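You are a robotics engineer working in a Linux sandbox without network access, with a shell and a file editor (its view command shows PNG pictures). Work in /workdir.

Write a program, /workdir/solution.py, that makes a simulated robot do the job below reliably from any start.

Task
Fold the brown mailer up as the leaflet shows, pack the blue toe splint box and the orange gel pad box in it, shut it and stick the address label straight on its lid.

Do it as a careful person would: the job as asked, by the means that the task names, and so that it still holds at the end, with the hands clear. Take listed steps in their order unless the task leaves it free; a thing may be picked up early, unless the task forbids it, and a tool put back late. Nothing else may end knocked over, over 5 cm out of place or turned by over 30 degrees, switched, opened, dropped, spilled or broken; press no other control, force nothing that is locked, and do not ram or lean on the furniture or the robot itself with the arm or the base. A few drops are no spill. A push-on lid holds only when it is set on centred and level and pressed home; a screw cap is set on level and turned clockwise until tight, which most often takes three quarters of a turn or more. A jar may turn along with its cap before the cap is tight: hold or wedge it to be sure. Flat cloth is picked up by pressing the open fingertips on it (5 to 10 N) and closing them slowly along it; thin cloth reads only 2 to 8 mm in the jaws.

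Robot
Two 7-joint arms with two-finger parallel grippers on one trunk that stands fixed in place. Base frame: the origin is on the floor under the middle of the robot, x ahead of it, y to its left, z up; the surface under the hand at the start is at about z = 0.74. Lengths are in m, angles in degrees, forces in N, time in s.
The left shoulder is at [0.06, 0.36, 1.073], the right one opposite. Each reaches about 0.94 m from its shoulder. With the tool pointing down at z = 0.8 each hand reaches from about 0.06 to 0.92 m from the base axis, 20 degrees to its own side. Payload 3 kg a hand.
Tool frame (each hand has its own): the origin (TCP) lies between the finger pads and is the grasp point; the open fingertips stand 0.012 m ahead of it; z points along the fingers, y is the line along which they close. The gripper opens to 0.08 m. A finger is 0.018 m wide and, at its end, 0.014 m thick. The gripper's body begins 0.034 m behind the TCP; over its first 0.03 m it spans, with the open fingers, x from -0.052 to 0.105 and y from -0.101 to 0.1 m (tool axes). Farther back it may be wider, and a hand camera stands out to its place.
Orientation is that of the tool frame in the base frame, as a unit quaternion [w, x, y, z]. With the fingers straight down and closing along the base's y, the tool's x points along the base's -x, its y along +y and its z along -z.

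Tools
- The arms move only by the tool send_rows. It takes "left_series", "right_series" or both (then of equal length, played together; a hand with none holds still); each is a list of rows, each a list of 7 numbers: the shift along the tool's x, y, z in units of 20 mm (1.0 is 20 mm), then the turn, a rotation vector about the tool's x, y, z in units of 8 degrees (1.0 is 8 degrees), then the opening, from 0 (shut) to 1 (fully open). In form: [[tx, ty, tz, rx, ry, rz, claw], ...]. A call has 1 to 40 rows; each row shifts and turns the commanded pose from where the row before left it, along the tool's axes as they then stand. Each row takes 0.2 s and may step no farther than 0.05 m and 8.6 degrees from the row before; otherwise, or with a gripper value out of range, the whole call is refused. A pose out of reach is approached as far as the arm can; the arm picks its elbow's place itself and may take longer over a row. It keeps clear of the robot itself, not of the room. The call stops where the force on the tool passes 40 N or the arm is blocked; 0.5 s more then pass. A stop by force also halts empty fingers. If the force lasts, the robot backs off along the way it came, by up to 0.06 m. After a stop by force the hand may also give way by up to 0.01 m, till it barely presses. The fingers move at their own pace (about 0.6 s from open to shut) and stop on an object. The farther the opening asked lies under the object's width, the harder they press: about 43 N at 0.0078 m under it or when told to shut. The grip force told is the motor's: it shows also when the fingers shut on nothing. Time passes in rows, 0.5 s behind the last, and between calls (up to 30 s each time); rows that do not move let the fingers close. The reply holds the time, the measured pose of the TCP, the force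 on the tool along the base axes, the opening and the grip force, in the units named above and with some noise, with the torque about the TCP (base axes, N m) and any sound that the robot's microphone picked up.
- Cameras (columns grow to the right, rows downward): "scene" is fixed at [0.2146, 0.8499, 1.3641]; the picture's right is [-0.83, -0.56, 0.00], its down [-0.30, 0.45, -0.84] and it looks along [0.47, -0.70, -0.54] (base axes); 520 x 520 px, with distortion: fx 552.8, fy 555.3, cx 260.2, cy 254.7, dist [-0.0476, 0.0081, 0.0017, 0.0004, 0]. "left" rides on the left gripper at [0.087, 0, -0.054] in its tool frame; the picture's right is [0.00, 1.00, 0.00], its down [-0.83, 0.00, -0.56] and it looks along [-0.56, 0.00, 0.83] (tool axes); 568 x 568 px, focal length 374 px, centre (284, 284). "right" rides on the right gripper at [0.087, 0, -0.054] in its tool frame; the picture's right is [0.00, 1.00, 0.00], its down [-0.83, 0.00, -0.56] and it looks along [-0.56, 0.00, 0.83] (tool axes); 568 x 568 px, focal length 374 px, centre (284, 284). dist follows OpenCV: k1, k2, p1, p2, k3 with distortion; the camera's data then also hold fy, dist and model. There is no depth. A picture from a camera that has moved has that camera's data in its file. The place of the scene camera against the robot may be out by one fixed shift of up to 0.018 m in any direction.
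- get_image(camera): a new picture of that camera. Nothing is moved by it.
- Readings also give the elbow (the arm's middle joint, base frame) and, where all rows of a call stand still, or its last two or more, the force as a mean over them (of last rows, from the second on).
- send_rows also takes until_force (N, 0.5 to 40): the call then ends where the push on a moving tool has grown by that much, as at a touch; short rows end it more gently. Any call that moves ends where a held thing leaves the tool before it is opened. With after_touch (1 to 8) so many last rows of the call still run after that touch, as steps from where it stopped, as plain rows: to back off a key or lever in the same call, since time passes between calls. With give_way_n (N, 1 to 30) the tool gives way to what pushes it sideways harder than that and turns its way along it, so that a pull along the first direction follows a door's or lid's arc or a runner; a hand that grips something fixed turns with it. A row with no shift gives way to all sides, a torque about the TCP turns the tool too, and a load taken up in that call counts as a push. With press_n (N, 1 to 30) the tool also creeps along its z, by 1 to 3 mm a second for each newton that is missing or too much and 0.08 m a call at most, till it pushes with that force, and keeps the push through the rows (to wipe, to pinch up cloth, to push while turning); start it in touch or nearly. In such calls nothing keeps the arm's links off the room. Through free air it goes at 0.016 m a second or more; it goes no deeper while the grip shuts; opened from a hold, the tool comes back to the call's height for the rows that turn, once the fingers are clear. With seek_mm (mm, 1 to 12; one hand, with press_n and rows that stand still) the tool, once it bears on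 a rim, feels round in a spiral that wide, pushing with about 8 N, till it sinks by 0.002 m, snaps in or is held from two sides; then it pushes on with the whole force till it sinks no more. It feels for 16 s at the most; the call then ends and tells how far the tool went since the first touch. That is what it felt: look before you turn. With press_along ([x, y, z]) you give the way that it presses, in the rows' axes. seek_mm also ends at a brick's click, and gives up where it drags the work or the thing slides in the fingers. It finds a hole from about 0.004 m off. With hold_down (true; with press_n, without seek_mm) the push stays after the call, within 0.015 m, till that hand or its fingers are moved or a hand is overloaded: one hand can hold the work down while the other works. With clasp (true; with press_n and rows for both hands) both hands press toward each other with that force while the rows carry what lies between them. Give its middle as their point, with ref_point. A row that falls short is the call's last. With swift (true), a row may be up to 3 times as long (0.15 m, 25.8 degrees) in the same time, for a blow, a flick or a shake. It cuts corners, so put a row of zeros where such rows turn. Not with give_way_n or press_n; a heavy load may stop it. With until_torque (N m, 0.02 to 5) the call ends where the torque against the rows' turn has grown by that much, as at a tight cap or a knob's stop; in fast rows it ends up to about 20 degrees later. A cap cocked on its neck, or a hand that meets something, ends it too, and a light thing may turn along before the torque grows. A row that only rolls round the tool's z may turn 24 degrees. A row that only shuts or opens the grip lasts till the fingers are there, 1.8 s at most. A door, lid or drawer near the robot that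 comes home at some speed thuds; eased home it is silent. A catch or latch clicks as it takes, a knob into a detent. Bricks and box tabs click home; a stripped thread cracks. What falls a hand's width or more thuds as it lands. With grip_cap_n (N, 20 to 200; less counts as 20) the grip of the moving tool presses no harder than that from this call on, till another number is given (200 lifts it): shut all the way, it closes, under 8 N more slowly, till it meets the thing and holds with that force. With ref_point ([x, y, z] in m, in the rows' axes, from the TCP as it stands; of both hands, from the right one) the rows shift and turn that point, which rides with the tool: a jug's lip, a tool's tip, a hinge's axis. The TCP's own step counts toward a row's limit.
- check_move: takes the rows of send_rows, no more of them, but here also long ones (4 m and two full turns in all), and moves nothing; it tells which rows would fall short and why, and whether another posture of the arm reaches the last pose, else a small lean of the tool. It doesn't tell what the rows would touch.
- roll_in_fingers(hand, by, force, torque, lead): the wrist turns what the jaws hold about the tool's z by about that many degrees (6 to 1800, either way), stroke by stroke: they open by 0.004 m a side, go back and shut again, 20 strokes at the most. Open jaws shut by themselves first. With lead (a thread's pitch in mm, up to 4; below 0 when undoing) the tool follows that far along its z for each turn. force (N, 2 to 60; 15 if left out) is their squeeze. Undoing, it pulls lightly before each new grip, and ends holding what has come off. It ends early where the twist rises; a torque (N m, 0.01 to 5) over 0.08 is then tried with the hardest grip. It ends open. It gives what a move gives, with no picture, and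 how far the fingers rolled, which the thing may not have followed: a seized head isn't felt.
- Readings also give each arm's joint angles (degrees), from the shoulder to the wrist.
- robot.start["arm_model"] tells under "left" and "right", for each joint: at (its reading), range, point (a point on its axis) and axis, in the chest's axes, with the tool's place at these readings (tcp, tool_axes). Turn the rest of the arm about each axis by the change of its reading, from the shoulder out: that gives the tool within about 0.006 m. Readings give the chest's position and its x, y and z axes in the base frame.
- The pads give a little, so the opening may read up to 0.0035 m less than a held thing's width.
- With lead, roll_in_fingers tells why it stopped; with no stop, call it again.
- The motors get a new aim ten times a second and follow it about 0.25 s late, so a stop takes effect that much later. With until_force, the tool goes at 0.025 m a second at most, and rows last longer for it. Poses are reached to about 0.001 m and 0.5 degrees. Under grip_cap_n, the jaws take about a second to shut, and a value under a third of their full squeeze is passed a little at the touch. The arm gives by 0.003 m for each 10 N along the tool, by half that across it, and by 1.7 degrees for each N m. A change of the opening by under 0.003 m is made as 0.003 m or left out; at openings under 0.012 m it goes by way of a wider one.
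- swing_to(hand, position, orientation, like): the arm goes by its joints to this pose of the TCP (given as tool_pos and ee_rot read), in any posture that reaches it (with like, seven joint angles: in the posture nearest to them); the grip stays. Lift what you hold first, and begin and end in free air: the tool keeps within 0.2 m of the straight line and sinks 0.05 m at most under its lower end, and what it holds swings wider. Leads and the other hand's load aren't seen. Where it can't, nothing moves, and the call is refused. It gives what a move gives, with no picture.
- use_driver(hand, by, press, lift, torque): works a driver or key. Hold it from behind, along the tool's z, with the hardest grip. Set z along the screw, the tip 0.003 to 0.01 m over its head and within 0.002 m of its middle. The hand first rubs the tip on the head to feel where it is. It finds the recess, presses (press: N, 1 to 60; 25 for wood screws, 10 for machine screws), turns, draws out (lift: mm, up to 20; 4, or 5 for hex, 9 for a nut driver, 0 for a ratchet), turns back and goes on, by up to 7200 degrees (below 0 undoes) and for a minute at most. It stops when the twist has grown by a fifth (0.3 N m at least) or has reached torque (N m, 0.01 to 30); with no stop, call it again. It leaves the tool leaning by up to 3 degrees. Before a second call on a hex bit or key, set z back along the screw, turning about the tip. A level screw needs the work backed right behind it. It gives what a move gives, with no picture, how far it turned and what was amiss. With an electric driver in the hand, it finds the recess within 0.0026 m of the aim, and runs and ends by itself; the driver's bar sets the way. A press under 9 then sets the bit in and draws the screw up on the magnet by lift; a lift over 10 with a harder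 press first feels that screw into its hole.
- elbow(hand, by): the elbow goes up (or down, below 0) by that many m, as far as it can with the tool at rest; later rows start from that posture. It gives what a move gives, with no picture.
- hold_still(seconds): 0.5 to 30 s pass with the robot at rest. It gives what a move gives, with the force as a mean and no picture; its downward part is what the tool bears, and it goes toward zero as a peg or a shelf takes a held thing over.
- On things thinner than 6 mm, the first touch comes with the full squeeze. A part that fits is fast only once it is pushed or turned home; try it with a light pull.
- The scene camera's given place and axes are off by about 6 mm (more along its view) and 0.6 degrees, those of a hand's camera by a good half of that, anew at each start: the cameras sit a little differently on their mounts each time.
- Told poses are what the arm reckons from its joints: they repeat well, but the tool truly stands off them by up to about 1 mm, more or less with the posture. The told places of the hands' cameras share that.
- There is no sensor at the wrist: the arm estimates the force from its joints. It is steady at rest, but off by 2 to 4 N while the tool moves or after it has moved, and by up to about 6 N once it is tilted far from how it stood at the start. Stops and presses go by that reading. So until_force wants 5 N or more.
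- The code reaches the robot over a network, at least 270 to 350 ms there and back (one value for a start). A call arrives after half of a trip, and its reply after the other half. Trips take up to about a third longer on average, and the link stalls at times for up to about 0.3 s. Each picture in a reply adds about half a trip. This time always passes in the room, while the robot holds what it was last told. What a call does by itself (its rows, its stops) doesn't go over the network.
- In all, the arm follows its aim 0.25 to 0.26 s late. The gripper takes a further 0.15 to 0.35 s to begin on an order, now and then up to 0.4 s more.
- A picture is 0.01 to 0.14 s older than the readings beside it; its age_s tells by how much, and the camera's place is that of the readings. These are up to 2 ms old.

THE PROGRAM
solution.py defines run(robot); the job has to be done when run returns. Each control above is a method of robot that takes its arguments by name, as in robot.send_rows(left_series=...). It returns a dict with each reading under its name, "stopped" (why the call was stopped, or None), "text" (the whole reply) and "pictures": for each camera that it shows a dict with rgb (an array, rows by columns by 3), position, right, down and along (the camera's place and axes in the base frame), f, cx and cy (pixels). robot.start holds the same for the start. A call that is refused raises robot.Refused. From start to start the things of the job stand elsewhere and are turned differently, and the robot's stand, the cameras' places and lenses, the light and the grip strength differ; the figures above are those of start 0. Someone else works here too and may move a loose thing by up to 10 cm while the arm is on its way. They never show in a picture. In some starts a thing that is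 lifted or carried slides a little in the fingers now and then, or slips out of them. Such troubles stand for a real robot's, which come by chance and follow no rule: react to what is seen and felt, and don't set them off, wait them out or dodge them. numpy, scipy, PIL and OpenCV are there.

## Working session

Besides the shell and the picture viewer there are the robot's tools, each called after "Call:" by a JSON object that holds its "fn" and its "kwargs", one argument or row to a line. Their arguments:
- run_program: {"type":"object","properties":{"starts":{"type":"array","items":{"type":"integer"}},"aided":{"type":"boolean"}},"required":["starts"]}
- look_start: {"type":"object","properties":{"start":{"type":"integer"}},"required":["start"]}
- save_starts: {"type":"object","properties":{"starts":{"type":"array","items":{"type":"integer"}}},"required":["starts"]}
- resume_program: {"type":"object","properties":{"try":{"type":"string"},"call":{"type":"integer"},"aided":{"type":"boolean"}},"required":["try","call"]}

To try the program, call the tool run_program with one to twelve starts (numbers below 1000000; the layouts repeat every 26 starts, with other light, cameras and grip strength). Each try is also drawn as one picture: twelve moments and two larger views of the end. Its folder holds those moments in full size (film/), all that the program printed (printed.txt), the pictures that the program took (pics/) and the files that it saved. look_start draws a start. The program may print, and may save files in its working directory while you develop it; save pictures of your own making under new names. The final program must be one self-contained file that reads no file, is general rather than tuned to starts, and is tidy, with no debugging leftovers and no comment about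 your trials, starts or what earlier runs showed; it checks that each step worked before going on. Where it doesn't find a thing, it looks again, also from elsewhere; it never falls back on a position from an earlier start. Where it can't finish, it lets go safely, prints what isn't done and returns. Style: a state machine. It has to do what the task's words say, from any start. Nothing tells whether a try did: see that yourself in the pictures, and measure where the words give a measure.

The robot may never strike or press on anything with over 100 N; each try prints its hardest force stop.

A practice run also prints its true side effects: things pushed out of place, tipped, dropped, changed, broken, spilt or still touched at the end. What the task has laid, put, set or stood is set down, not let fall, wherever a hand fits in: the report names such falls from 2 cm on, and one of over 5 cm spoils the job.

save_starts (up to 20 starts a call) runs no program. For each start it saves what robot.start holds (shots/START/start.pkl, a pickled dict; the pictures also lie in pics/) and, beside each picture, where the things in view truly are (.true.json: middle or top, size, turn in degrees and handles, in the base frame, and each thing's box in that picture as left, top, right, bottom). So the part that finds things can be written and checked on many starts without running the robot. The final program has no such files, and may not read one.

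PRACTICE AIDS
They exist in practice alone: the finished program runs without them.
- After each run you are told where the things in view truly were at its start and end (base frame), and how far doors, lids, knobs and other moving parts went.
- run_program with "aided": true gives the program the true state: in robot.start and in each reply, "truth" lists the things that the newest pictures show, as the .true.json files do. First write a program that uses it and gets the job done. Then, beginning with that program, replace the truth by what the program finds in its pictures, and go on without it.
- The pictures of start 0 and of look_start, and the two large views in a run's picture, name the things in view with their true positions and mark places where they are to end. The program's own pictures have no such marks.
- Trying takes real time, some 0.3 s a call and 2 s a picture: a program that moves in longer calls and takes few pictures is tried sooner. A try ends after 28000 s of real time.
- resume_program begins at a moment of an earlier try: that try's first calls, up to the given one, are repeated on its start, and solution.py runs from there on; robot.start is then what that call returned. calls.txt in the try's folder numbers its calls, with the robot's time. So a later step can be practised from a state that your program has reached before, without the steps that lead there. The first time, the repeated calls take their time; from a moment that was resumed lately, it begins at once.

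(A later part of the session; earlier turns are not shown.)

```bash
cd /workdir && cat ops.py
```

```text
from core import *
def locate(A,side=None):
    m=tr(A.last,'brown mailer')
    if m is None: A.pic('scene'); m=tr(A.seen,'brown mailer')
    return Frame(m['centre'],m['yaw'],side or (1 if cs(m['yaw'])[0]<0 else -1))
def drag(A,h,c,yaw,u=124,gain=1.06):
    N=Frame(c,yaw)
    for k in range(8):
        M=locate(A,1); dy=wrap(yaw-M.yaw)
        log('drag',A.last['time'],np.round((N.c-M.c)*1000),dy)
        if np.linalg.norm(N.c-M.c)<0.004 and abs(dy)<1.6: break
        f=min(1,100/max(abs(dy),1)); n=int(f*max(abs(dy)/1.8,np.linalg.norm(N.at(u,0)-M.at(u,0))/0.008))+2
        q=M.pose((u,0,9),180,gap=78); want=SPIN_MID[h]/2-gain*f*dy/2
        q=q.but(spin=want+(q.spin-want+90)%180-90); A.travel(30 if k else 70,**{h:q}); A.press(h,21,6)
        a=A.aim[h]; loc=M.of(a.tip)
        A.move(h,[Pose(Frame(M.c+(N.c-M.c)*t,M.yaw+dy*t).at(*loc),a.spin+gain*dy*t,gap=78) for t in f*np.arange(1,n+1)/n]); log('  F',A.force(h))
        A.lift(h,30)
def hands_b(M): return ('left','right') if M.side==1 else ('right','left')
def flap_pose(M,hinge,out,angle,u=72,r=48,lean=25):
    """near bottom edge of the shut fingers on the outer face of a flap hinged at v=hinge"""
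    c,s=cs(angle)
    return M.pose((u,hinge+out*(r*c+1.5*s),1.5+r*s-1.5*c),90*out,(0,out*lean),0,edge=(-9,0,0))
def arc(f,a,b,step=8): return [f(t) for t in np.linspace(a,b,max(1,int(np.ceil(abs(b-a)/step)))+1)[1:]]
def link_pose(M,th,phi,alpha,gap=0):
    h=np.array([56.5,1.5])+61.4*cs(th)+109.1*cs(phi)+19*cs(alpha)
    return M.pose((0,*h),0,(0,90-alpha),gap)
def back_wall(A,M):
    F,L=hands_b(M); K=['bW','lid=','tuck','bE']
    A.move(L,A.aim[L].but(tip=A.aim[L].tip+M.R@[0,0.015,0]))
    q=link_pose(M,0,0,88,36)
    A.travel(90,**{L:q.but(tip=q.tip-q.R[:,2]*0.05),F:M.pose((-25,-22,12),-90,(0,-22),80)})
    A.press(F,22); A.move(L,q,step=0.012); A.grip(L,0); st(A,M,L,'pinched',K)
    def go(keys,tag):
        A.move(L,[link_pose(M,*k) for k in keys],step=0.006); st(A,M,L,tag,K); st(A,M,F,'   ')
    def taut(keys,tag):
        A.move(L,[M.pose((0,*(np.array([56.5,1.5])+r*cs(e)+19*cs(al))),0,(0,90-al),0) for e,r,al in keys],step=0.012); st(A,M,L,tag,K); st(A,M,F,'   ')
    taut([(7,171,90),(15,171,92),(25,171,95),(35,171,98),(48,171,95),(60,171,100),(72,171,98),(84,171,92)],'up')
    A.wait(2); st(A,M,F,'waited')
    taut([(72,171,80),(60,171,70),(48,171,60),(35,171,52),(22,171,46)],'down')
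    for r in (163,159,155,151,147,143):
        taut([(22,r,46)],'push')
        if tr(A.last,'brown mailer lid')['now']<-25: break
    else: return
    go([(66,3,55),(78,14,66),(90,25,70)],'90')
    go([(105,33,70),(120,40,68),(135,44,65),(145,46,65)],'145')
    go([(155,46,65)],'155')
    A.wait(20); st(A,M,L,'held',K)
    go([(135,42,65),(115,36,68),(100,31,72),(88,27,78)],'back')
    A.grip(L,36); A.move(L,A.aim[L].but(tip=A.aim[L].tip-A.aim[L].R[:,2]*0.05)); st(A,M,L,'free',K); A.lift(F)
def front_wall(A,M):
    F,L=hands_b(M); K=['fW','fE','bW']
    P=lambda t,r=48: flap_pose(M,-56.5,-1,t,u=72,r=r,lean=np.interp(t,[0,40,90,132],[25,30,40,42]))
    out=M.pose((72,-127,-14),-90,(0,-25),0,edge=(-9,0,0))
    A.travel(130,**{F:out.but(up=0.13)}); st(A,M,F,'F out',K)
    A.travel(150,**{L:M.pose((-58,4,12),-90,(0,0),80),F:out.but(up=0.03)}); st(A,M,L,'over',K)
    A.press(L,18,gap=8); st(A,M,L,'hold',K)
    A.feel(F,out); A.move(F,P(-16),step=0.012)
    A.move(F,arc(P,-16,40)); st(A,M,F,'40',K)
    A.move(F,arc(P,40,90)); st(A,M,F,'90',K); st(A,M,L,'   ')
    A.move(F,arc(P,90,132)); st(A,M,F,'132',K); st(A,M,L,'   ')
    A.move(F,P(139)); st(A,M,F,'139',K); st(A,M,L,'   ')
    A.wait(28); st(A,M,F,'held',K)
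    A.move(F,arc(P,139,70)); st(A,M,F,'off',K)
    A.lift(L,75); st(A,M,L,'free',K)
def hold_pose(M,gap=0,u=-60,lean=(-22,-4)):
    return M.pose((u,-58.8,32),180,lean,gap)
def aside(A,M,cam):
    """worker of M turns to this camera azimuth beside the box"""
    _,W=hands_b(M); a=A.aim[W]; q=M.pose((215,10,100),cam,(0,0),a.gap); q=q.but(spin=wrap(q.spin,SPIN_MID[W]))
    A.move(W,[a.but(up=max(0,q.tip[2]-0.02-a.tip[2])),q.but(spin=a.spin)]); A.send({W:between(A.aim[W],q)})
def take_front(A,M,height=130,**kw):
    H,_=hands_b(M); q=hold_pose(M,34,**kw); q=q.but(tip=q.tip+M.R@[0,-0.003,0])
    A.travel(height,**{H:q.but(tip=q.tip-q.R[:,2]*0.045)}); A.move(H,q,step=0.015); A.move(H,hold_pose(M,0,**kw)); A.stay(H,0.4)
def slide(A,M,N,**kw):
    H,_=hands_b(M); dy=wrap(N.yaw-M.yaw); n=int(max(abs(dy)/6,np.linalg.norm(N.c-M.c)/0.015))+1
    A.move(H,[hold_pose(Frame(M.c+(N.c-M.c)*k,M.yaw+dy*k,M.side),**kw) for k in np.arange(1,n+1)/n])
FRONT_EAR=[(132,-90,30),(141,-61,29),(139,-45,28),(127,-31,26),(112,-22,25),(95,-18,25),(82,-23,25),(73,-28,25)]
BACK_EAR=[(144,108,22),(136,84,22),(135,58,22),(128,38,22),(111,25,22),(92,22,22),(82,27,22),(76,34,22)]
def ears(A,M):
    H,W=hands_b(M); S='R' if M.side==1 else 'L'; K=[S+'fE',S+'bE','bW','fW','lid=']
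    for sweep,cam,lean in ((FRONT_EAR,-90,6),(BACK_EAR,180,44)):
        P=[M.pose(p,cam,(lean,0),0) for p in sweep]
        aside(A,M,cam); A.travel(0,**{W:P[0].but(tip=P[0].tip+M.R@[0.04,0,0.02])}); A.move(W,P[0],step=0.015)
        A.move(W,P[1:5],step=0.01); st(A,M,W,'mid',K)
        A.move(W,P[5:],step=0.008); st(A,M,W,'deep',K)
        A.wait(5)
        if cam==-90: A.move(W,[P[6],P[5],P[4].but(up=0.005),P[4].but(up=0.05)],step=0.012)
        else: A.move(W,[P[6],P[5],P[4],P[4].but(tip=P[4].tip+M.R@[0.05,0,0.03])],step=0.012)
        st(A,M,W,'off',K)
def let_front(A,M):
    H,_=hands_b(M); A.grip(H,34); q=A.aim[H]; A.move(H,q.but(tip=q.tip-q.R[:,2]*0.06),step=0.02)
def swap(A,M):
    """the worker of M takes the front wall; returns the mirrored frame"""
    N=M.mirrored(-M.side); aside(A,M,0); take_front(A,N,0); let_front(A,M); return N
def roll_paths(M):
    def back(u,w,v):
        gap,lean,twist=(np.interp(w,[10,70],k) for k in ([20,50],[28,35],[-16,0]))
        return M.pose((u,v,w),twist-90,lean*cs(twist),gap,edge=(0,gap/2+14.5,0))
    def pad(u,w,lean,gap): return M.pose((u,-6,w),-90,(lean,0),gap,edge=(0,gap/2,0))
    def lifted(t):
        c,s=cs(t); r=np.interp(t,[50,90],[117,108])
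        return back(93.2+r*c+1.5*s,1.5+r*s-1.5*c,np.interp(t,[25,75],[-45,-8]))
    enter=[back(234,20,-45),back(234,-12,-45),back(213,-12,-45)]
    up=arc(lifted,-6,90,6)
    over=[back(93.2+46*cs(t)[0]+1.5,62.6+46*cs(t)[1],-8) for t in (102,114,126)]
    down=[pad(*k) for k in ((64,90,33,48),(61,78,28,48),(59,66,22,47),(58,53,14,46),(60,42,7,43),(66,33,2,38),(73,28,0,34))]
    return enter,up,over,down
def roll(A,M,first):
    H,W=hands_b(M); S='R' if M.side==1 else 'L'; K=[S+'outW',S+'Wtop',S+'inW',S+'fE',S+'bE','bW','fW']
    enter,up,over,down=roll_paths(M)
    aside(A,M,-90); A.travel(0,**{W:enter[0]}); A.feel(W,enter[1]); A.move(W,enter[2],step=0.012); st(A,M,W,'in',K)
    A.move(W,up); st(A,M,W,'90',K)
    A.move(W,over,step=0.006); st(A,M,W,'126',K)
    seat(A,M,first)
def seat(A,M,first):
    H,W=hands_b(M); S='R' if M.side==1 else 'L'; K=[S+'outW',S+'Wtop',S+'inW',S+'fE',S+'bE','bW','fW']
    down=roll_paths(M)[3]; A.move(W,down,step=0.006,swing=5); st(A,M,W,'d',K)
    P=lambda w,u=90,g=34:M.pose((u+g/2,-2,w),-90,(0,0),g)
    f0=A.force(W)[2]; A.heard=''
    def bear(limit):
        for _ in range(14):
            if 'click' in A.heard or A.force(W)[2]-f0>limit: break
            A.move(W,A.aim[W].but(up=-0.002),step=0.003); st(A,M,W,'down',K)
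        for _ in range(3):
            A.wait(2); st(A,M,W,'wait',K)
            if 'click' in A.heard: break
    for k in range(4):
        A.move(W,P(28,73),step=0.006); A.grip(W,0); A.wait(8 if first and k==0 else 2); st(A,M,W,'pinch',K)
        if (k+first)%2:
            A.grip(W,34); A.move(W,P(26),step=0.003); st(A,M,W,'flat',K); A.move(W,P(16),step=0.003); bear(30)
            A.move(W,P(26,86),step=0.006)
        else:
            A.grip(W,0,grip_cap_n=20); bear(27); A.move(W,P(28,90,0),step=0.006); A.grip(W,34,grip_cap_n=200)
            if 'click' in A.heard: A.move(W,[P(26,80),P(12,80)],step=0.004); A.wait(2); st(A,M,W,'home',K)
        if 'click' in A.heard: break
    A.move(W,[P(32,78),P(90,78)],step=0.012); st(A,M,W,'up',K)
def wing_pose(M,angle,r=43,lean=25,v=192):
    c,s=cs(angle)
    return M.pose((82+r*c+1.5*s,v,1.5+r*s-1.5*c),0,(lean,0),0,edge=(-9,0,0))
def wing_hold(M,w=11): return M.pose((-30,113,w),180,(-15,0),44)
WK=['wing','tuck','lid=']
def wing(A,M,deep=148):
    W,H=hands_b(M); P=lambda t,r=43: wing_pose(M,t,r)
    out=P(-16,64)
    A.travel(90,**{H:wing_hold(M),W:out.but(up=0.03)}); A.press(H,22); st(A,M,H,'hold',WK)
    A.feel(W,out); A.move(W,P(-16,45),step=0.012); st(A,M,W,'under',WK)
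    A.move(W,arc(P,-16,40)); st(A,M,W,'40',WK)
    A.move(W,arc(P,40,deep)); st(A,M,W,'deep',WK); st(A,M,H,'   '); A.wait(5)
    A.move(W,arc(P,deep,60)); st(A,M,W,'off',WK)
    A.lift(H,15)
def tuck_pose(M,t,r=44): return flap_pose(M,227,1,t,u=np.interp(t,[10,70],[71,32]),r=r)
def tuck_hold(M,w=12): return M.pose((-20,144,w),-90,(0,-24),50)
def tuck(A,M,deep=160):
    F,L=hands_b(M); P=lambda t,r=44: tuck_pose(M,t,r)
    out=M.pose((71,292,-14),90,(0,25),0,edge=(-9,0,0))
    A.travel(90,**{F:tuck_hold(M),L:out.but(up=0.03)})
    A.press(F,22); st(A,M,F,'hold')
    A.feel(L,out); A.move(L,P(-16,48),step=0.012)
    A.move(L,arc(P,-16,40)); st(A,M,L,'40',WK)
    A.move(L,arc(P,40,deep)); st(A,M,L,'deep',WK); st(A,M,F,'   '); A.wait(10)
    A.move(L,arc(P,deep,60)); st(A,M,L,'off',WK)

def pack(A,M,name,level):
    """M: side 1 frame in A"""
    h='left'; g=tr(A.last,name) or (A.pic('scene') is None) or tr(A.seen,name); log(g)
    G=Frame(g['centre'],g['yaw']); q=G.pose((0,0,9),180,gap=76); q=q.but(spin=wrap(q.spin*2,-120)/2)
    A.travel(110,**{h:q.but(up=0.03)}); A.feel(h,q); A.grip(h,0,grip_cap_n=20); st(A,M,h,'grip'); log(A.last[h+'_grasp_force'])
    P=lambda u,v,w,lean=0,gap=0: M.pose((u,v,w),180,(0,lean),gap)
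    A.move(h,q.but(gap=0,up=0.03),step=0.015)
    A.move(h,[P(-190,-35,45),P(-180,-35,85),P(-20,-35,85,-4),P(0,2,80,-8)],step=0.02); st(A,M,h,'over')
    A.move(h,P(0,2,level,-8),step=0.006); st(A,M,h,'low',['lid=']); w=A.last[h+'_opening']*1000; log(tr(A.last,name))
    A.grip(h,w+7,grip_cap_n=200); q=A.aim[h]; A.move(h,q.but(tip=q.tip-q.R[:,2]*0.06),step=0.015); st(A,M,h,'out',['lid=']); log(tr(A.last,name))
    A.move(h,[P(-20,-35,90,0,60),P(-180,-35,90,0,76)])
HINGE=np.array([57.3,62.9])
def on_lid(phi,r): return HINGE+r*cs(phi)+1.5*cs(phi-90)
def on_tuck(phi,th,b): return HINGE+109.1*cs(phi)+b*cs(phi+th)+1.5*cs(phi+th-90)
def scoop(M,phi,r,lean,gap,u=10):
    return M.pose((u,*(on_lid(phi,r)+gap/2*cs(180-lean))),0,(0,lean),gap)
def straddle(M,phi,th,r=66,b=34,u=10):
    front=on_tuck(phi,th,b); d=front-on_lid(phi,r)
    lean=min(58,wrap(180-np.degrees(np.arctan2(d[1],d[0])))); gap=min(68,np.linalg.norm(d))
    return M.pose((u,*(front-gap/2*cs(180-lean))),0,(0,lean),gap)
RAISE=[(27,44),(42,52),(58,57),(72,62),(84,72),(90,88),(92,104),(94,120)]
STRADDLE=[(110,120),(124,120),(136,120),(146,120),(152,120),(156,118)]
SHUT=[(157,66,-18,64),(164,66,-6,66),(172,66,4,66),(180,66,8,66)]
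def side_pose(M,gap=0): return M.pose((-89.8,-29,47),-90,(0,-42),gap)
def take_side(A,M):
    H,_=hands_b(M); q=side_pose(M,24)
    A.travel(110,**{H:q.but(up=0.03)}); A.move(H,q,step=0.012); A.grip(H,0); A.stay(H,0.4)
def slide_side(A,M,N):
    H,_=hands_b(M); dy=wrap(N.yaw-M.yaw); n=int(max(abs(dy)/6,np.linalg.norm(N.c-M.c)/0.015))+1
    A.move(H,[side_pose(Frame(M.c+(N.c-M.c)*k,M.yaw+dy*k,M.side)) for k in np.arange(1,n+1)/n])
def close(A,M):
    H,W=hands_b(M); K=['lid=','tuck','wing','bW','fW']
    q=straddle(M,*RAISE[0]); A.travel(0,**{W:q.but(tip=q.tip+M.R@[0,0.04,0.0])}); st(A,M,W,'behind',K)
    for k in RAISE: A.move(W,straddle(M,*k),step=0.008); st(A,M,W,k,K)
    A.wait(5); st(A,M,W,'str',K)
    A.grip(H,20); q=A.aim[H]; q=q.but(tip=q.tip-q.R[:,2]*0.03); A.move(H,[q,q.but(tip=q.tip+M.R@[0.0,-0.25,0.05])],step=0.025); st(A,M,W,'let go',K)
    for k in STRADDLE: A.move(W,straddle(M,*k),step=0.005); st(A,M,W,k,K)
    for k in SHUT: A.move(W,scoop(M,*k),step=0.004); st(A,M,W,k,K)
    for k in range(3): A.move(W,A.aim[W].but(up=-0.002),step=0.002); st(A,M,W,'press',K)
    A.wait(10); st(A,M,W,'held',K); A.move(W,A.aim[W].but(up=0.03),step=0.005); st(A,M,W,'up',K); A.move(W,A.aim[W].but(up=0.08)); A.wait(10); st(A,M,W,'later',K)
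def tab_pose(F,v,w,cam,gap=0,swing=0,lean=60):
    """the lower pad's tip edge at (0,v,w) of F"""
    G=Frame(F.at(0,v),F.yaw+swing)
    return G.pose((0,0,w)+gap/2*np.array([0,*cs(lean)]),cam,(0,-lean),gap)
def take_label(A,F,cam=0,side=-1):
    h='right'; P=lambda v,w,gap=0,**k: tab_pose(F,v,w,cam,gap,**k)
    way=[P(-70,150,swing=side*90,lean=0)]+[P(-70,150,swing=side*d) for d in range(90,-1,-15)]
    A.travel(170,right=way[0].but(gap=30)); A.move(h,[q.but(gap=30) for q in way[1:]])
    A.move(h,P(-60,70,30),step=0.012); A.feel(h,P(-33,65,30)); A.move(h,P(-28,84),step=0.004); A.stay(h,0.6); st(A,F,h,'pinch')
    A.move(h,[P(-30,95),P(-40,120)],step=0.004); A.move(h,way[::-1]); st(A,F,h,'got')
def stick_label(A,M,cam=0):
    h='right'; P=lambda v,w,gap=0,**k: tab_pose(M,v,w,cam,gap,**k)
    def obs(n,h): st(A,M,h,n,['lid=']); A.pic('left',n+'l'); t=tr(A.seen,'address label'); log('   ',np.round(M.of(np.array(t['centre']))),t['yaw'],t['tilt'],t['foot_top_z'])
    D=lambda u,v,w,gap=0,lean=25: M.pose((u,v,w),90,(0,lean),gap,edge=(9,0,0))
    A.travel(170,right=P(-12,170,lean=0),left=D(0,130,150)); A.move(h,P(-12,150)); A.move(h,P(-12,108),step=0.01); obs('a',h)
    A.move(h,P(-12,99),step=0.003); obs('b',h)
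    A.move(h,[P(-16,89),P(-19.5,79)],step=0.003); obs('c',h)
    A.move('left',[D(0,60,90),D(0,30,70)],step=0.015); A.press('left',12,6); obs('d','left')
    A.move(h,P(-19.5,79,24),step=0.003); obs('e',h)
    for n,v in (('f',-25),('g',-31),('h',-45)): A.move(h,P(v,79,24),step=0.003); obs(n,h)
    A.move(h,[P(-70,85,24),P(-120,150,24)]); A.lift('left',15); obs('i','left')
    for v in (36,24,12,0,-12,-24,-34):
        A.move('left',D(0,v,70),step=0.01); A.press('left',12,7); st(A,M,'left',v); A.lift('left',12)
    A.move('left',D(0,-20,150,lean=0)); obs('j','left')
```

```bash
cd /workdir && cat core.py lib.py last.sh v8.py
```

```text
import numpy as np, cv2, pickle
from scipy.spatial.transform import Rotation as Rot
from lib import log, angs, tr
TABLE=0.74
HANDS=('left','right')
UP=np.array([0,0,1.])
DOWN=np.diag([-1.,1,-1])
def unit(v):
    v=np.asarray(v,float); return v/np.linalg.norm(v)
def turn(rv): return Rot.from_rotvec(np.radians(rv)).as_matrix()
def wrap(a,mid=0): return (a-mid+180)%360-180+mid
def cs(a): return np.array([np.cos(np.radians(a)),np.sin(np.radians(a))])
def attitude(spin,lean):
    return turn([-lean[1],lean[0],0])@turn([0,0,spin])@DOWN
def spin_lean(R):
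    b=-R[:,2]; n=np.hypot(b[0],b[1]); lean=b[:2]/max(n,1e-9)*np.degrees(np.arctan2(n,b[2]))
    x=turn([lean[1],-lean[0],0])@R[:,0]
    return np.degrees(np.arctan2(-x[1],-x[0])),lean
SPIN_MID={'left':-60,'right':60}
class Halt(Exception): pass
class Pose:
    """fingertip point, spin, lean, gap (mm)"""
    def __init__(s,tip,spin,lean=(0,0),gap=0): s.tip=np.array(tip,float); s.spin=spin; s.lean=np.array(lean,float); s.gap=gap; s.R=attitude(spin,s.lean); s.p=s.tip-0.012*s.R[:,2]
    def but(s,tip=None,spin=None,lean=None,gap=None,up=0):
        return Pose((s.tip if tip is None else np.asarray(tip))+UP*up,s.spin if spin is None else spin,s.lean if lean is None else lean,s.gap if gap is None else gap)
    def t(s): return (s.p,s.R,s.gap/80)
def between(a,b,step=0.03,swing=8,n=None):
    ang=np.hypot(b.spin-a.spin,np.linalg.norm(b.lean-a.lean))
    n=n or max(1,int(np.ceil(max(np.linalg.norm(b.tip-a.tip)/step,ang/swing))))
    return [Pose(a.tip+(b.tip-a.tip)*k,a.spin+(b.spin-a.spin)*k,a.lean+(b.lean-a.lean)*k,a.gap+(b.gap-a.gap)*k) for k in np.arange(1,n+1)/n]
class Frame:
    def __init__(s,c,yaw,side=1):
        s.c=np.array([c[0],c[1],TABLE]); s.yaw=yaw; s.side=side; s.R=turn([0,0,yaw])@np.diag([side,1.,1])
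    def at(s,u,v,w=0): return s.c+s.R@np.array([u,v,w])/1000
    def of(s,p): return s.R.T@(p-s.c)*1000
    def mirrored(s,side): return Frame(s.c,s.yaw,side)
    def pose(s,tip,cam,lean=(0,0),gap=0,edge=(0,0,0)):
        """cam: azimuth of the camera side; edge: offset (tool x, mirrored tool y, tool z; mm) of the point that is put at tip"""
        x=s.R[:2,:2]@cs(cam); q=Pose(s.at(*tip),np.degrees(np.arctan2(-x[1],-x[0])),s.R[:2,:2]@np.array(lean,float),gap)
        return q.but(q.tip-q.R@(np.array(edge)*[1,s.side,1])/1000)
class Arms:
    def __init__(s,robot):
        s.robot=robot; s.last=robot.start; s.aim={}; s.bearing=set(); s.heard=''
        for h in HANDS: s.aim[h]=s.measured(h)
    def measured(s,h):
        q=s.last[h+'_ee_rot']; R=Rot.from_quat([*q[1:],q[0]]).as_matrix(); spin,lean=spin_lean(R)
        return Pose(np.array(s.last[h+'_tool_pos'])+0.012*R[:,2],wrap(spin,s.aim[h].spin if h in s.aim else SPIN_MID[h]),lean,s.aim[h].gap if h in s.aim else (0 if s.last[h+'_grasp_force']>10 else s.last[h+'_opening']*1000))
    def force(s,h): return np.array(s.last[h+'_force'])
    def rows(s,h,path):
        a=s.aim[h]; out=[]
        for b in path:
            out.append([float(x) for x in (*(a.R.T@(b.p-a.p)/0.02),*(np.degrees(Rot.from_matrix(a.R.T@b.R).as_rotvec())/8),np.clip(b.gap/80,0,1))]); a=b
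        return out
    def send(s,paths,**kw):
        paths={**{h:[s.aim[h]] for h in s.bearing},**paths}
        n=max(len(v) for v in paths.values())
        paths={h:list(v)+[v[-1]]*(n-len(v)) for h,v in paths.items()}
        for i in range(0,n,40):
            s.last=s.robot.send_rows(**{h+'_series':s.rows(h,v[i:i+40]) for h,v in paths.items()},**kw)
            short=[k for k in s.last if 'reach' in k]; s.heard+=str(s.last.get('heard',''))
            for l in s.last['text'].split('\n'):
                if not l.startswith(('left_','right_','chest','time','stopp','stops so','left joints','right joints')): log('  TEXT',l[:200])
            for h,v in paths.items():
                s.aim[h]=v[i:i+40][-1]
                if short or s.last['stopped'] or 'press_n' in kw: s.aim[h]=s.measured(h)
            if short: raise Halt(short[0])
            if s.last['stopped']:
                log('STOP',s.last['stopped'][:90])
                if 'left the tool' in s.last['stopped']: return s.send({h:between(s.aim[h],v[-1],0.005) for h,v in paths.items()},**kw)
                if 'limit' in s.last['stopped'] or not('until_force' in kw): raise Halt(s.last['stopped'])
                return False
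        return True
    def path(s,h,keys,step=0.03,swing=8,start=None):
        a=start or s.aim[h]; out=[]
        for b in keys if isinstance(keys,list) else [keys]:
            b=b.but(spin=wrap(b.spin,a.spin)); out+=between(a,b,step,swing); a=b
        return out
    def move(s,h,keys,step=0.03,swing=8,**kw): return s.send({h:s.path(h,keys,step,swing)},**kw)
    def route(s,h,to,height):
        a=s.aim[h]; z=TABLE+height/1000; to=to.but(spin=wrap(to.spin,SPIN_MID[h]))
        a1=a.but(up=max(0,z-a.tip[2])); b1=to.but(up=max(0,z-to.tip[2]))
        out=between(a,a1,0.035) if a1.tip[2]>a.tip[2]+1e-4 else []
        out+=between(a1,b1,0.04)
        return out+(between(b1,to,0.025) if b1.tip[2]>to.tip[2]+1e-4 else [])
    def travel(s,height=60,**to):
        s.bearing-=set(to)
        for k in range(3):
            try: return s.send({h:s.route(h,q,height if k==0 else min(height,(s.aim[h].tip[2]-TABLE)*1000)) for h,q in to.items()})
            except Halt as e:
                if 'reach' not in str(e) or k==2: raise
    def press(s,h,force=20,gap=5):
        f0=s.force(h)[2]; s.bearing.add(h); s.move(h,s.aim[h].but(up=-(gap+force/3)/1000),step=0.006)
        for _ in range(2):
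            miss=force-(s.force(h)[2]-f0)
            if abs(miss)<3: break
            s.move(h,s.aim[h].but(up=-miss/3000),step=0.006)
    def feel(s,h,to,force=12):
        if not s.move(h,to,step=0.005,until_force=force): raise Halt('met something')
    def lift(s,h,up=20):
        s.bearing.discard(h); s.move(h,s.aim[h].but(up=up/1000),step=0.012); s.sync(h)
    def sync(s,h):
        m=s.measured(h)
        if np.linalg.norm(m.tip-s.aim[h].tip)>0.0012: log('  sync',h,np.round((m.tip-s.aim[h].tip)*1000,1)); s.aim[h]=m
    def grip(s,h,gap,**kw): s.send({h:[s.aim[h].but(gap=gap)]},**kw)
    def wait(s,t):
        s.last=s.robot.hold_still(seconds=t); s.heard+=str(s.last.get('heard',''))
        for l in s.last['text'].split('\n'):
            if not l.startswith(('left_','right_','chest','time','stopp','stops so','left joints','right joints')): log('  TEXT',l[:200])
    def stay(s,h,t): s.send({h:[s.aim[h]]*int(t/0.2)})
    def pic(s,cam,name=None):
        r=s.robot.get_image(camera=cam); p=r['pictures'][cam]; s.seen=r
        if name: pickle.dump((p,r.get('truth')),open(name+'.pkl','wb')); cv2.imwrite(name+'.png',p['rgb'][:,:,::-1])
        return p
def st(A,M,h,tag,keys=()):
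    a=' '.join(x for x in angs(A.last).replace(', ',',').split() if x[0] in 'Myt' and x[:2]!='tu' or any(k in x for k in keys))
    log(tag,h[0],A.last['time'],np.round(M.of(A.measured(h).tip),1),'c',np.round(M.of(A.aim[h].tip),1),'F',np.round(M.R.T@A.force(h),1),'g',A.last[h+'_opening'],a)
import numpy as np, cv2, pickle
from scipy.spatial.transform import Rotation as Rot
np.set_printoptions(precision=4,suppress=True,linewidth=200)
def log(*a):
    with open('log.txt','a') as f: print(*a,file=f)
HANDS=('left','right')
def unit(v):
    v=np.asarray(v,float); return v/np.linalg.norm(v)
def rot(axis,deg): return Rot.from_rotvec(unit(axis)*np.radians(deg)).as_matrix()
def q2R(q): return Rot.from_quat([q[1],q[2],q[3],q[0]]).as_matrix()
def R2q(R):
    q=Rot.from_matrix(R).as_quat(); return [float(q[3]),float(q[0]),float(q[1]),float(q[2])]
DOWN=np.array([[-1.,0,0],[0,1,0],[0,0,-1]])
CAMP=np.array([0.087,0,-0.054])
CAMR=np.array([[0,1,0],unit([-0.827,0,-0.562]),unit([-0.562,0,0.827])]).T
def look_pose(eye,target,down):
    a=unit(np.subtract(target,eye)); d=np.asarray(down,float); d=unit(d-a*(d@a)); r=np.cross(d,a)
    R=np.array([r,d,a]).T@CAMR.T
    return np.asarray(eye)-R@CAMP,R
class Halt(Exception): pass
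class Bot:
    def __init__(s,robot):
        s.r=robot; s.last=robot.start; s.cmd={}; s.n=0
        for h in HANDS: s.sync(h); 
        s.g={h:min(1,s.last[h+'_opening']/0.08) for h in HANDS}
    def pose(s,h): return np.array(s.last[h+'_tool_pos']),q2R(s.last[h+'_ee_rot'])
    def sync(s,h): s.cmd[h]=s.pose(h)
    def force(s,h): return np.array(s.last[h+'_force'])
    def rows(s,h,poses):
        p,R=s.cmd[h]; out=[]
        for q,Q,g in poses:
            out.append([*(R.T@(q-p)/0.02),*(np.degrees(Rot.from_matrix(R.T@Q).as_rotvec())/8),float(np.clip(g,0,1))])
            p,R=q,Q
        return [[float(x) for x in r] for r in out]
    def send(s,paths,**kw):
        n=max(len(v) for v in paths.values())
        paths={h:list(v)+[v[-1]]*(n-len(v)) for h,v in paths.items()}
        for i in range(0,n,40):
            s.last=s.r.send_rows(**{h+'_series':s.rows(h,v[i:i+40]) for h,v in paths.items()},**kw)
            for h,v in paths.items():
                q,Q,g=v[i:i+40][-1]; s.cmd[h]=(q,Q); s.g[h]=g
            for k in s.last:
                if 'reach' in k: log('SHORT',k,s.last[k]); raise Halt(k)
            known=('left_','right_','chest','time','stopp','stops so','left joints','right joints')
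            for l in s.last['text'].split('\n'):
                if not l.startswith(known): log('  TEXT',l[:200])
            if s.last['stopped']:
                log('STOP',s.last['stopped'][:75])
                for h in paths: s.sync(h)
                if 'until_force' not in kw or 'limit' in s.last['stopped']: raise Halt(s.last['stopped'])
                return False
        if 'press_n' in kw:
            for h in paths: s.sync(h)
        return True
    def line(s,h,p=None,R=None,g=None,step=0.03,turn=8,start=None,n=None):
        p0,R0=start or s.cmd[h]
        p=p0 if p is None else np.asarray(p,float); R=R0 if R is None else R; g=s.g[h] if g is None else g
        rv=Rot.from_matrix(R0.T@R).as_rotvec()
        n=n or max(1,int(np.ceil(max(np.linalg.norm(p-p0)/step,np.degrees(np.linalg.norm(rv))/turn))))
        return [(p0+(p-p0)*k/n,R0@Rot.from_rotvec(rv*k/n).as_matrix(),g) for k in range(1,n+1)]
    def go(s,h,p=None,R=None,g=None,step=0.03,turn=8,**kw):
        return s.send({h:s.line(h,p,R,g,step,turn)},**kw)
    def show(s,h,tag=''):
        p,R=s.pose(h); q,Q=s.cmd[h]
        print(tag,h,'t',s.last['time'],'p',p,'err mm',np.round((p-q)*1000,1),'deg',round(np.degrees(Rot.from_matrix(Q.T@R).magnitude()),1),'F',s.force(h),'open',s.last[h+'_opening'],'J',s.last[h+'_joint angles'])
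    def pic(s,cam,name=None):
        r=s.r.get_image(camera=cam); p=r['pictures'][cam]
        if name:
            pickle.dump((p,r.get('truth')),open(name+'.pkl','wb')); cv2.imwrite(name+'.png',p['rgb'][:,:,::-1])
        return p

def frame(x,z):
    z=unit(z); x=np.asarray(x,float); x=unit(x-z*(x@z)); return np.array([x,np.cross(z,x),z]).T
class Mailer:
    def __init__(s,c,yaw): s.c=np.array([c[0],c[1],0.74]); s.yaw=yaw; s.R=rot([0,0,1],yaw)
    def P(s,u,v,w): return s.c+s.R@np.array([u,v,w])/1000
    def D(s,u,v,w): return s.R@np.array([u,v,w],float)
    def inv(s,p): return s.R.T@(p-s.c)*1000
    def tip(s,tip,x,z):
        R=frame(s.D(*x),s.D(*z)); return s.P(*tip)-R[:,2]*0.012,R
def tr(r,name):
    for t in r['truth']:
        if t['name']==name: return t
SH={'left':'L','right':'R','front':'f','back':'b','inner':'in','outer':'out','wall':'W','top':'top','ear':'E','lid':'lid','wing':'wing','tuck':'tuck','flap':''}
def angs(r):
    o=[]
    for t in sorted(r.get('truth',[]),key=lambda t:t['name']):
        if 'now' in t: o.append(''.join(SH.get(w,w) for w in t['name'].split()[2:])+'=%g'%t['now'])
        elif t['name']=='brown mailer': o.append('M%s y%g t%g'%(t['centre'],t['yaw'],t['tilt']))
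    return ' '.join(o)

def state(b,M,h,tag,keys=None):
    p,R=b.pose(h); a=angs(b.last)
    if keys: a=' '.join(x for x in a.split() if any(x.startswith(k) for k in keys))
    log(tag,h[0],b.last['time'],np.round(M.inv(p+R[:,2]*0.012),1),'c',np.round(M.inv(b.cmd[h][0]+b.cmd[h][1][:,2]*0.012),1),'F',np.round(M.R.T@b.force(h),1),a)
def corner(M,out,along,s,w,tilt,side=1):
    """finger's near bottom edge at distance s along out, height w; hand leans outward by tilt; side=1: camera outside"""
    o=np.array([*out,0.]); t=np.array([-o[1],o[0],0]); a=np.radians(tilt); up=np.array([0,0,1.])
    z=-o*np.sin(a)-up*np.cos(a); x=o*np.cos(a)-up*np.sin(a)
    return M.tip(o*s+t*along+up*w+9*x,side*x,z)
#!/bin/bash
cd /workdir; R=$(ls -d runs/* | tail -1); date; echo $R; cat $R/log.txt | cut -c1-${W:-220}; cd $R
[ $# -gt 0 ] && python3 ../../mont.py ../../tmp/a.png ${C:-3} ${S:-480} $(for a in "$@"; do ls $a; done) 2>&1 | tail -1
import prog as P, numpy as np, time
from data import load,true_pose,cam_pose,wrap
class FakeArms:
    def opening(s,h): return 80
    def measured(s,h): q=s.poses[h]; return P.Pose(q.tip,q.spin,q.lean,80)
def views(k):
    d,t=load(k); A=FakeArms(); E=P.Eyes(A); V=[]
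    for i,(h,p,r) in enumerate(d):
        A.poses={'left':cam_pose(d[i//2*2][1]),'right':cam_pose(d[i//2*2+1][1])}
        V.append(P.View(E,h,p,[x for o in P.HANDS for x in E.hand_solids(o,o!=h)])); V[-1].rgb=p['rgb']
    return V,t,E
def err(s,t,m=180): return 'NONE' if not s else '%4.1f %4.1f %4.1f'%(s['x']-t['centre'][0]*1000,s['y']-t['centre'][1]*1000,(s['yaw']-t['yaw']+m/2)%m-m/2)
if __name__=='__main__':
  for k in range(13):
    V,t,E=views(k); c,yaw=true_pose(t); t0=time.time(); T={'centre':c,'yaw':yaw}
    W=V[:2]+V[8:10]; s=P.search(P.MAILER,W,[v.brown for v in W],{'x':620,'y':60,'yaw':0},264,180,12)
    W=V[:6]+V[8:10]; m=[v.brown for v in W]
    s,q=P.fit(P.MAILER,W,m,s,P.ROUGH,(24,12)); s,q=P.fit(P.MAILER,W,m,s,P.ROUGH,(12,6,4,3),E.mount)
    e=P.table_edge(V[:4],0,np.arange(.3,.56,.001),np.arange(-.4,.5,.004)); l=P.table_edge([V[8]],1,np.arange(.5,.95,.002),np.arange(e+.03,e+.6,.004))
    B=(e,e+.55,-.7,l or .7); f=P.find_feeder([V[1],V[9]],B)
    print(k,err(s,T,360),'q%.2f e%.3f l%.3f'%(q,e,l or 0),'|',' | '.join(err(P.find_good(W,n,B),t[N]) for n,N,i in (('blue','blue toe splint box',10),('orange','orange gel pad box',12)) for W in ([V[0],V[8]],[V[i]])),'|',err(f and P.find_label([V[11]],f),t['address label'],360),'|',err(P.track_mailer(V[6:8],{**s,'x':s['x']+60,'y':s['y']-70,'yaw':s['yaw']+15},[],[]),T,360),'%.1fs'%(time.time()-t0))
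```

```bash
cd /workdir && cat geom.py data.py; ls -t runs | head -40 | tr '\n' ' '; ls runs/038* runs/060*
```

```text
"""offline geometry: hand, arm and mailer models (mm for the hand and mailer)"""
import numpy as np, cv2, pickle
from functools import lru_cache
from scipy.spatial.transform import Rotation as Rot
from lib import rot, unit, frame, Mailer
I3=np.eye(3)
@lru_cache(None)
def hand_boxes(gap):
    B=[]
    def box(n,x,y,z,R=I3):
        lo=np.array([x[0],y[0],z[0]],float); hi=np.array([x[1],y[1],z[1]],float); B.append((n,(lo+hi)/2,abs(hi-lo)/2,R))
    for s,n in ((1,'+'),(-1,'-')):
        g=gap/2
        box('pad'+n,(-9,9),(s*g,s*(g+14.5)),(-7,12))
        box('fing'+n,(-10,10),(s*(g+2),s*(g+20)),(-16,-7))
        box('fing'+n,(-10.5,10.5),(s*(g+2),s*(g+26)),(-35,-16))
    box('body',(-21,21),(-102,102),(-104,-34)); box('body',(-26,26),(-60,60),(-104,-40)); box('body',(-32,32),(-32,32),(-112,-80))
    box('block',(-54,-28),(-19,19),(-83,-44))
    B.append(('cam',np.array([95.,0,-66]),np.array([15.,18,13]),rot([0,1,0],-34)))
    B.append(('stalk',np.array([56.,0,-83]),np.array([32.,6,6]),rot([0,1,0],-24)))
    for a in (0,45): B.append(('wrist',np.array([0.,0,-185]),np.array([38.,38,75]),rot([0,0,1],a)))
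    box('bump',(-30,30),(0,90),(-152,-112)); box('cable',(-8,8),(-106,0),(-125,-104))
    return B
@lru_cache(None)
def hand_points(gap):
    P=[];N=[]
    for n,c,h,R in hand_boxes(gap):
        st=4 if n[:3] in('pad','fin') else 9
        g=[np.linspace(-x,x,max(2,int(2*x/st)+1)) for x in h]
        X=np.stack(np.meshgrid(*g),-1).reshape(-1,3); X=X[(np.abs(X)>h-1e-6).any(1)]
        P.append(X@R.T+c); N+=[n]*len(X)
    return np.vstack(P),np.array(N)
def hand_sdf(X,gap):
    D=[]
    for n,c,h,R in hand_boxes(gap):
        q=np.abs((X-c)@R)-h; D.append(np.linalg.norm(np.maximum(q,0),axis=1)+np.minimum(q.max(1),0))
    return np.array(D)
def G(g): return int(round(g*80))
def hand_vs_points(pose,X):
    p,R,g=pose; D=hand_sdf((X-p)@R*1000,G(g)); i=np.unravel_index(D.argmin(),D.shape)
    return D[i],hand_boxes(G(g))[i[0]][0],i[1]
def hand_world(pose):
    p,R,g=pose; P,N=hand_points(G(g)); return p+P@R.T/1000,N
def hand_hand(a,b):
    X,N=hand_world(b); d,n,i=hand_vs_points(a,X); return d,n,N[i]
def hand_table(pose,edge):
    X,N=hand_world(pose); q=np.stack([edge-X[:,0],X[:,2]-0.74],1)*1000
    d=np.linalg.norm(np.maximum(q,0),axis=1)+np.minimum(q.max(1),0); return d.min(),N[d.argmin()]
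# ---- mailer: name: parent, hinge point (flat uv), outward direction, polygon (flat uv)
def mirror(P): return [(-u,v) for u,v in P]
def rect(u0,u1,v0,v1): return [(u0,v0),(u1,v0),(u1,v1),(u0,v1)]
PAN={'base':(None,None,None,rect(-93.2,93.2,-56.5,56.5)),
 'fW':('base',(0,-56.5),(0,-1),rect(-90,90,-116.5,-56.5)),'bW':('base',(0,56.5),(0,1),rect(-90,90,56.5,117.9)),
 'lid':('bW',(0,117.9),(0,1),rect(-82,82,117.9,227)),
 'tuck':('lid',(0,227),(0,1),[(-77.5,227),(77.5,227),(77.5,263),(72,276),(60,281),(-60,281),(-72,276),(-77.5,263)])}
EAR=[(0,2.5),(47,2.5),(51,6),(51,43),(26,57.5),(0,58)]
for s,n in ((1,'R'),(-1,'L')):
    m=lambda P:[(s*u,v) for u,v in P]
    PAN[n+'fE']=('fW',(s*89.9,0),(s,0),m([(89.9+a,-56.5-b) for a,b in EAR]))
    PAN[n+'bE']=('bW',(s*89.9,0),(s,0),m([(89.9+a,56.5+b) for a,b in EAR]))
    PAN[n+'lidwing']=('lid',(s*82,0),(s,0),m([(82+a,117.9+b) for a,b in [(0,2),(10,4),(22,11),(33,22),(44,37),(50,48),(51,84),(0,104)]]))
    PAN[n+'outW']=('base',(s*93.2,0),(s,0),m(rect(93.2,154.3,-57.5,57.5)))
    PAN[n+'Wtop']=(n+'outW',(s*154.3,0),(s,0),m(rect(154.3,161.1,-54,54)))
    PAN[n+'inW']=(n+'Wtop',(s*161.1,0),(s,0),m([(161.1,-54),(220,-51),(220,-40),(222.5,-39),(222.5,-21),(220,-20),(220,20),(222.5,21),(222.5,39),(220,40),(220,51),(161.1,54)]))
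def panel_frames(A):
    T={'base':(I3,np.zeros(3))}
    for n,(par,h,o,P) in PAN.items():
        if par is None: continue
        R=rot([o[1],-o[0],0],A.get(n,0)); h=np.array([*h,1.5]); Rp,tp=T[par]; T[n]=(Rp@R,tp+Rp@(h-R@h))
    return T
def flat2box(A,n,u,v,w=1.5):
    R,t=panel_frames(A)[n]; return R@np.array([u,v,w])+t
@lru_cache(None)
def panel_pts(n):
    P=np.array(PAN[n][3],float); o=[]
    for a,b in zip(P,np.roll(P,-1,0)): o+=list(np.linspace(a,b,int(np.linalg.norm(b-a)/2)+2))
    lo,hi=P.min(0),P.max(0)
    o+=[(u,v) for u in np.arange(lo[0],hi[0],5) for v in np.arange(lo[1],hi[1],5) if cv2.pointPolygonTest(P.astype(np.float32),(float(u),float(v)),False)>0]
    return np.c_[np.array(o),np.full(len(o),1.5)]
def hand_mailer(pose,M,A,lim=6):
    out=[]
    for n,(R,t) in panel_frames(A).items():
        X=M.c+(panel_pts(n)@R.T+t)@M.R.T/1000
        D=hand_sdf((X-pose[0])@pose[1]*1000,G(pose[2])).min(1)-1.45; seen={}
        for (bn,*_),d in zip(hand_boxes(G(pose[2])),D):
            bn=bn.rstrip('+-') if pose[2]<0.05 else bn
            if d<lim: seen[bn]=min(d,seen.get(bn,99))
        out+=['%s/%s%+.0f'%(bn,n,d) for bn,d in seen.items()]
    return out
# ---- arms
AM=pickle.load(open('/workdir/shots/0/start.pkl','rb'))['arm_model']; CH=np.array([0,0,1.073])
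class Arm:
    def __init__(s,h):
        m=AM[h]; s.q0=np.radians(m['at']); s.lim=np.radians(m['range']); s.pt=np.array(m['point'])+CH; s.ax=np.array([unit(a) for a in m['axis']])
        s.tcp=np.array(m['tcp'])+CH; s.R=Rot.from_matrix(np.array(m['tool_axes']).T).as_matrix()
    def fk(s,q):
        R=I3; t=np.zeros(3); P=[];A=[]
        Q=Rot.from_rotvec(s.ax*(q-s.q0)[:,None]).as_matrix()
        for i in range(7):
            P.append(R@s.pt[i]+t); A.append(R@s.ax[i]); t=t+R@(s.pt[i]-Q[i]@s.pt[i]); R=R@Q[i]
        return R@s.tcp+t,R@s.R,np.array(P),np.array(A)
    def ik(s,p,R,q,it=40):
        q=q.copy(); mid=s.lim.mean(1); half=(s.lim[:,1]-s.lim[:,0])/2
        for k in range(it):
            x,Q,P,A=s.fk(q); e=np.r_[p-x,0.3*Rot.from_matrix(R@Q.T).as_rotvec()]
            if np.linalg.norm(e)<2e-4 and k>1: break
            J=np.vstack([np.cross(A,x-P).T,0.3*A.T]); Jp=J.T@np.linalg.inv(J@J.T+2e-4*np.eye(6))
            z=(q-mid)/half; g=-0.3*z**7; g[2]-=0.03*q[2]
            dq=Jp@e+((np.eye(7)-Jp@J)@g if k<it-10 else 0); dq*=min(1,0.3/np.abs(dq).max()); q=np.clip(q+dq,s.lim[:,0],s.lim[:,1])
        return q,np.linalg.norm(e)*1000
    def caps(s,q):
        x,Q,P,A=s.fk(q); w=P[4]; j7=x-Q[:,2]*0.207; e=P[3]
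        return [(P[0],e,0.075),(e,e*.35+w*.65,0.075),(e*.35+w*.65,w,0.06),(w-A[5]*0.03,w+A[5]*0.03,0.06),(w,j7,0.052)]
ARM={h:Arm(h) for h in('left','right')}
def caps_pts(c): return np.vstack([np.c_[np.linspace(a,b,8),np.full(8,r)] for a,b,r in c])
def arm_arm(qs,poses):
    C={h:caps_pts(ARM[h].caps(qs[h])) for h in qs}; a,b=C['left'],C['right']
    d=(np.linalg.norm(a[:,None,:3]-b[None,:,:3],axis=2)-a[:,None,3]-b[None,:,3]).min()*1000
    for h,o in(('left','right'),('right','left')):
        p,R,g=poses[h]; d=min(d,(hand_sdf((C[o][:,:3]-p)@R*1000,G(g)).min(0)-C[o][:,3]*1000).min())
    return d
def arm_table(h,q,edge):
    C=caps_pts(ARM[h].caps(q))[8:]; return (C[:,2]-C[:,3]-0.74).min()*1000
def draw(M,A,poses,edge=0.4,qs=None,view=(-60,25),size=480,span=0.55,centre=(0,20,70),extra=()):
    az,el=np.radians(view); a=-(M.R@np.array([np.cos(el)*np.cos(az),np.cos(el)*np.sin(az),np.sin(el)])); r=unit(np.cross(a,[0,0,1])); d=np.cross(a,r); c=M.P(*centre)
    F=[]
    def quad(P,col,sub=4):
        P=np.array(P)
        if len(P)==4 and sub>1:
            t=np.linspace(0,1,sub+1); g=lambda i,j:(P[0]*(1-t[i])+P[1]*t[i])*(1-t[j])+(P[3]*(1-t[i])+P[2]*t[i])*t[j]
            for i in range(sub):
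                for j in range(sub): F.append((np.array([g(i,j),g(i+1,j),g(i+1,j+1),g(i,j+1)]),col,0))
        else: F.append((P,col,1))
    for n,(R,t) in panel_frames(A).items():
        P=np.array(PAN[n][3]); quad(M.c+(np.c_[P,np.full(len(P),1.5)]@R.T+t)@M.R.T/1000,(90,160,210) if n in('base','lid') or 'out' in n else (70,130,190) if n[-1]=='E' or 'wing' in n else (120,185,225))
    for h,(p,R,g) in poses.items():
        for n,cc,hh,Q in hand_boxes(G(g)):
            for ax in range(3):
                for sg in(-1,1):
                    o=[k for k in range(3) if k!=ax]; X=np.zeros((4,3)); X[:,ax]=sg; X[:,o]=[(-1,-1),(1,-1),(1,1),(-1,1)]
                    quad(p+((X*hh)@Q.T+cc)@R.T/1000,(60,60,60) if n[:3] in('pad','cam','blo','sta') else (230,200,200) if h=='left' else (200,230,200),3 if hh.max()>30 else 1)
    im=np.full((size,size,3),255,np.uint8); pr=lambda P:np.int32(np.c_[(P-c)@r,(P-c)@d]/span*size+size/2)
    cv2.fillPoly(im,[pr(np.array([[edge,-.6,.74],[edge,.7,.74],[1.1,.7,.74],[1.1,-.6,.74]]))],(225,225,225))
    for P,col,ol in sorted(F,key=lambda f:-(f[0].mean(0)@a)):
        n=np.cross(P[1]-P[0],P[2]-P[0]); k=0.6+0.4*abs(unit(n+1e-12)@unit([.3,.5,.8])); cv2.fillPoly(im,[pr(P)],tuple(float(x*k) for x in col))
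        if ol: cv2.polylines(im,[pr(P)],True,(0,0,0),1)
    for h,q in (qs or {}).items():
        for p0,p1,rr in ARM[h].caps(q): u=pr(np.array([p0,p1])); cv2.line(im,tuple(map(int,u[0])),tuple(map(int,u[1])),(255,0,0) if h=='left' else (0,160,0),2)
    return im
class Dry:
    """follows key poses offline and reports clearances"""
    def __init__(s,M,edge):
        s.M=M; s.edge=edge; s.q={h:ARM[h].q0.copy() for h in ARM}; s.pose={h:(*ARM[h].fk(s.q[h])[:2],1) for h in ARM}; s.A={}; s.ims=[]
    def step(s,tag,A=None,pic=None,quiet=False,**poses):
        s.A.update(A or {}); o=[]
        for h,(p,R,g) in poses.items():
            p0,R0,_=s.pose[h]; rv=Rot.from_matrix(R0.T@R).as_rotvec(); n=int(max(np.linalg.norm(p-p0)/0.04,np.linalg.norm(rv)/0.15))+1
            for k in range(1,n+1): s.q[h],e=ARM[h].ik(p0+(p-p0)*k/n,R0@Rot.from_rotvec(rv*k/n).as_matrix(),s.q[h])
            s.pose[h]=(p,R,g)
            if e>1: o.append('%s UNREACHED %.0f'%(h[0],e))
        d,a,b=hand_hand(s.pose['left'],s.pose['right'])
        if d<25: o.append('HH %s/%s %.0f'%(a,b,d))
        d=arm_arm(s.q,s.pose)
        if d<25: o.append('AA %.0f'%d)
        for h in ARM:
            c=hand_mailer(s.pose[h],s.M,s.A); d,n=hand_table(s.pose[h],s.edge)
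            if d<6 and not(n[:3]=='pad' and d>1): c.append('%s/table%+.0f'%(n,d))
            if arm_table(h,s.q[h],s.edge)<10: c.append('ARM LOW')
            if c or h in poses: o.append(h[0].upper()+':'+' '.join(c)+(' J'+','.join('%.0f'%x for x in np.degrees(s.q[h])) if h in poses and not quiet else ''))
        print(tag,' | '.join(o))
        if pic:
            im=draw(s.M,s.A,s.pose,s.edge,s.q,view=pic); cv2.putText(im,str(tag),(3,14),0,0.5,(0,0,255)); s.ims.append(im)
    def save(s,cols=4):
        ims=s.ims+[s.ims[0]*0]*(-len(s.ims)%cols); cv2.imwrite('/workdir/tmp/a.png',np.vstack([np.hstack(ims[i:i+cols]) for i in range(0,len(ims),cols)]))
import pickle, glob, numpy as np
def load(k):
    d,t=pickle.load(open(glob.glob('/workdir/runs/06[67]_start%d/survey.pkl'%k)[0],'rb')); return d,t
FLAT={'left inner wall':(-161.1,0),'left wall top':(-154.3,0),'left outer wall':(-93.2,0),'right inner wall':(161.1,0),'right wall top':(154.3,0),'right outer wall':(93.2,0),'lid':(0,117.9),'tuck flap':(0,227),'back wall':(0,56.5),'front wall':(0,-56.5)}
def true_pose(t):
    P=[(0,0)];Q=[t['brown mailer']['centre'][:2]]
    for k,v in FLAT.items():
        if 'brown mailer '+k in t: P.append(v); Q.append(t['brown mailer '+k]['pivot'][:2])
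    P=np.array(P)/1000;Q=np.array(Q); a=(P-P.mean(0))@[1,1j]; b=(Q-Q.mean(0))@[1,1j]; r=(b*a.conj()).sum(); r/=abs(r)
    c=Q.mean(0)@[1,1j]-r*(P.mean(0)@[1,1j]); return np.array([c.real,c.imag]),np.degrees(np.angle(r))
from vis import *
def poses(r):
    o={}
    for h in HANDS:
        q=r[h+'_ee_rot']; R=Rot.from_quat([*q[1:],q[0]]).as_matrix(); o[h]=Pose(np.array(r[h+'_tool_pos'])+0.012*R[:,2],*spin_lean(R),r[h+'_opening']*1000)
    return o
def views(k):
    d,t=load(k); mount={h:np.zeros(6) for h in HANDS}; white={}
    return [View(h,p,poses(r),mount,white) for h,p,r in d],t,mount
def save(ims,cols=4,size=480):
    ims=[cv2.resize(i,(size,size),interpolation=cv2.INTER_AREA) for i in ims]; ims+=[ims[0]*0]*(-len(ims)%cols); cv2.imwrite('/workdir/tmp/a.png',np.vstack([np.hstack(ims[i:i+cols]) for i in range(0,len(ims),cols)]))
from lib import CAMP,CAMR
def cam_pose(p,gap=80):
    R=np.array([p['right'],p['down'],p['along']]).T@CAMR.T; return Pose(np.array(p['position'])-R@CAMP+0.012*R[:,2],*spin_lean(R),gap)
def views(k,mount=None):
    d,t=load(k); mount=mount or {h:np.zeros(6) for h in HANDS}; white={}
    return [View(h,p,{'left':cam_pose(d[i//2*2][1]),'right':cam_pose(d[i//2*2+1][1])},mount,white) for i,(h,p,r) in enumerate(d)],t,mount
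067_start5 067_start3 067_start11 067_start2 067_start4 067_start10 067_start6 067_start7 067_start9 067_start8 067_start12 066_start0 066_start1 065_start9 064_start9 063_start9 062_start9 061_start9 060_start9 059_start9 058_start9 057_start9 056_start9 055_start9 054_start9 053_start9 052_start9 051_start9 050_start9 049_start9 048_start9 047_start9 046_start9 045_start9 044_start9 043_start9 042_start9 041_start9 040_start9 039_start9 runs/038_start9:
calls.txt
film
film.png
log.txt
pics
printed.txt
solution.py

runs/060_start9:
calls.txt
closed.pkl
closed.png
closedl.pkl
closedl.png
film
film.png
log.txt
pics
printed.txt
solution.py
```

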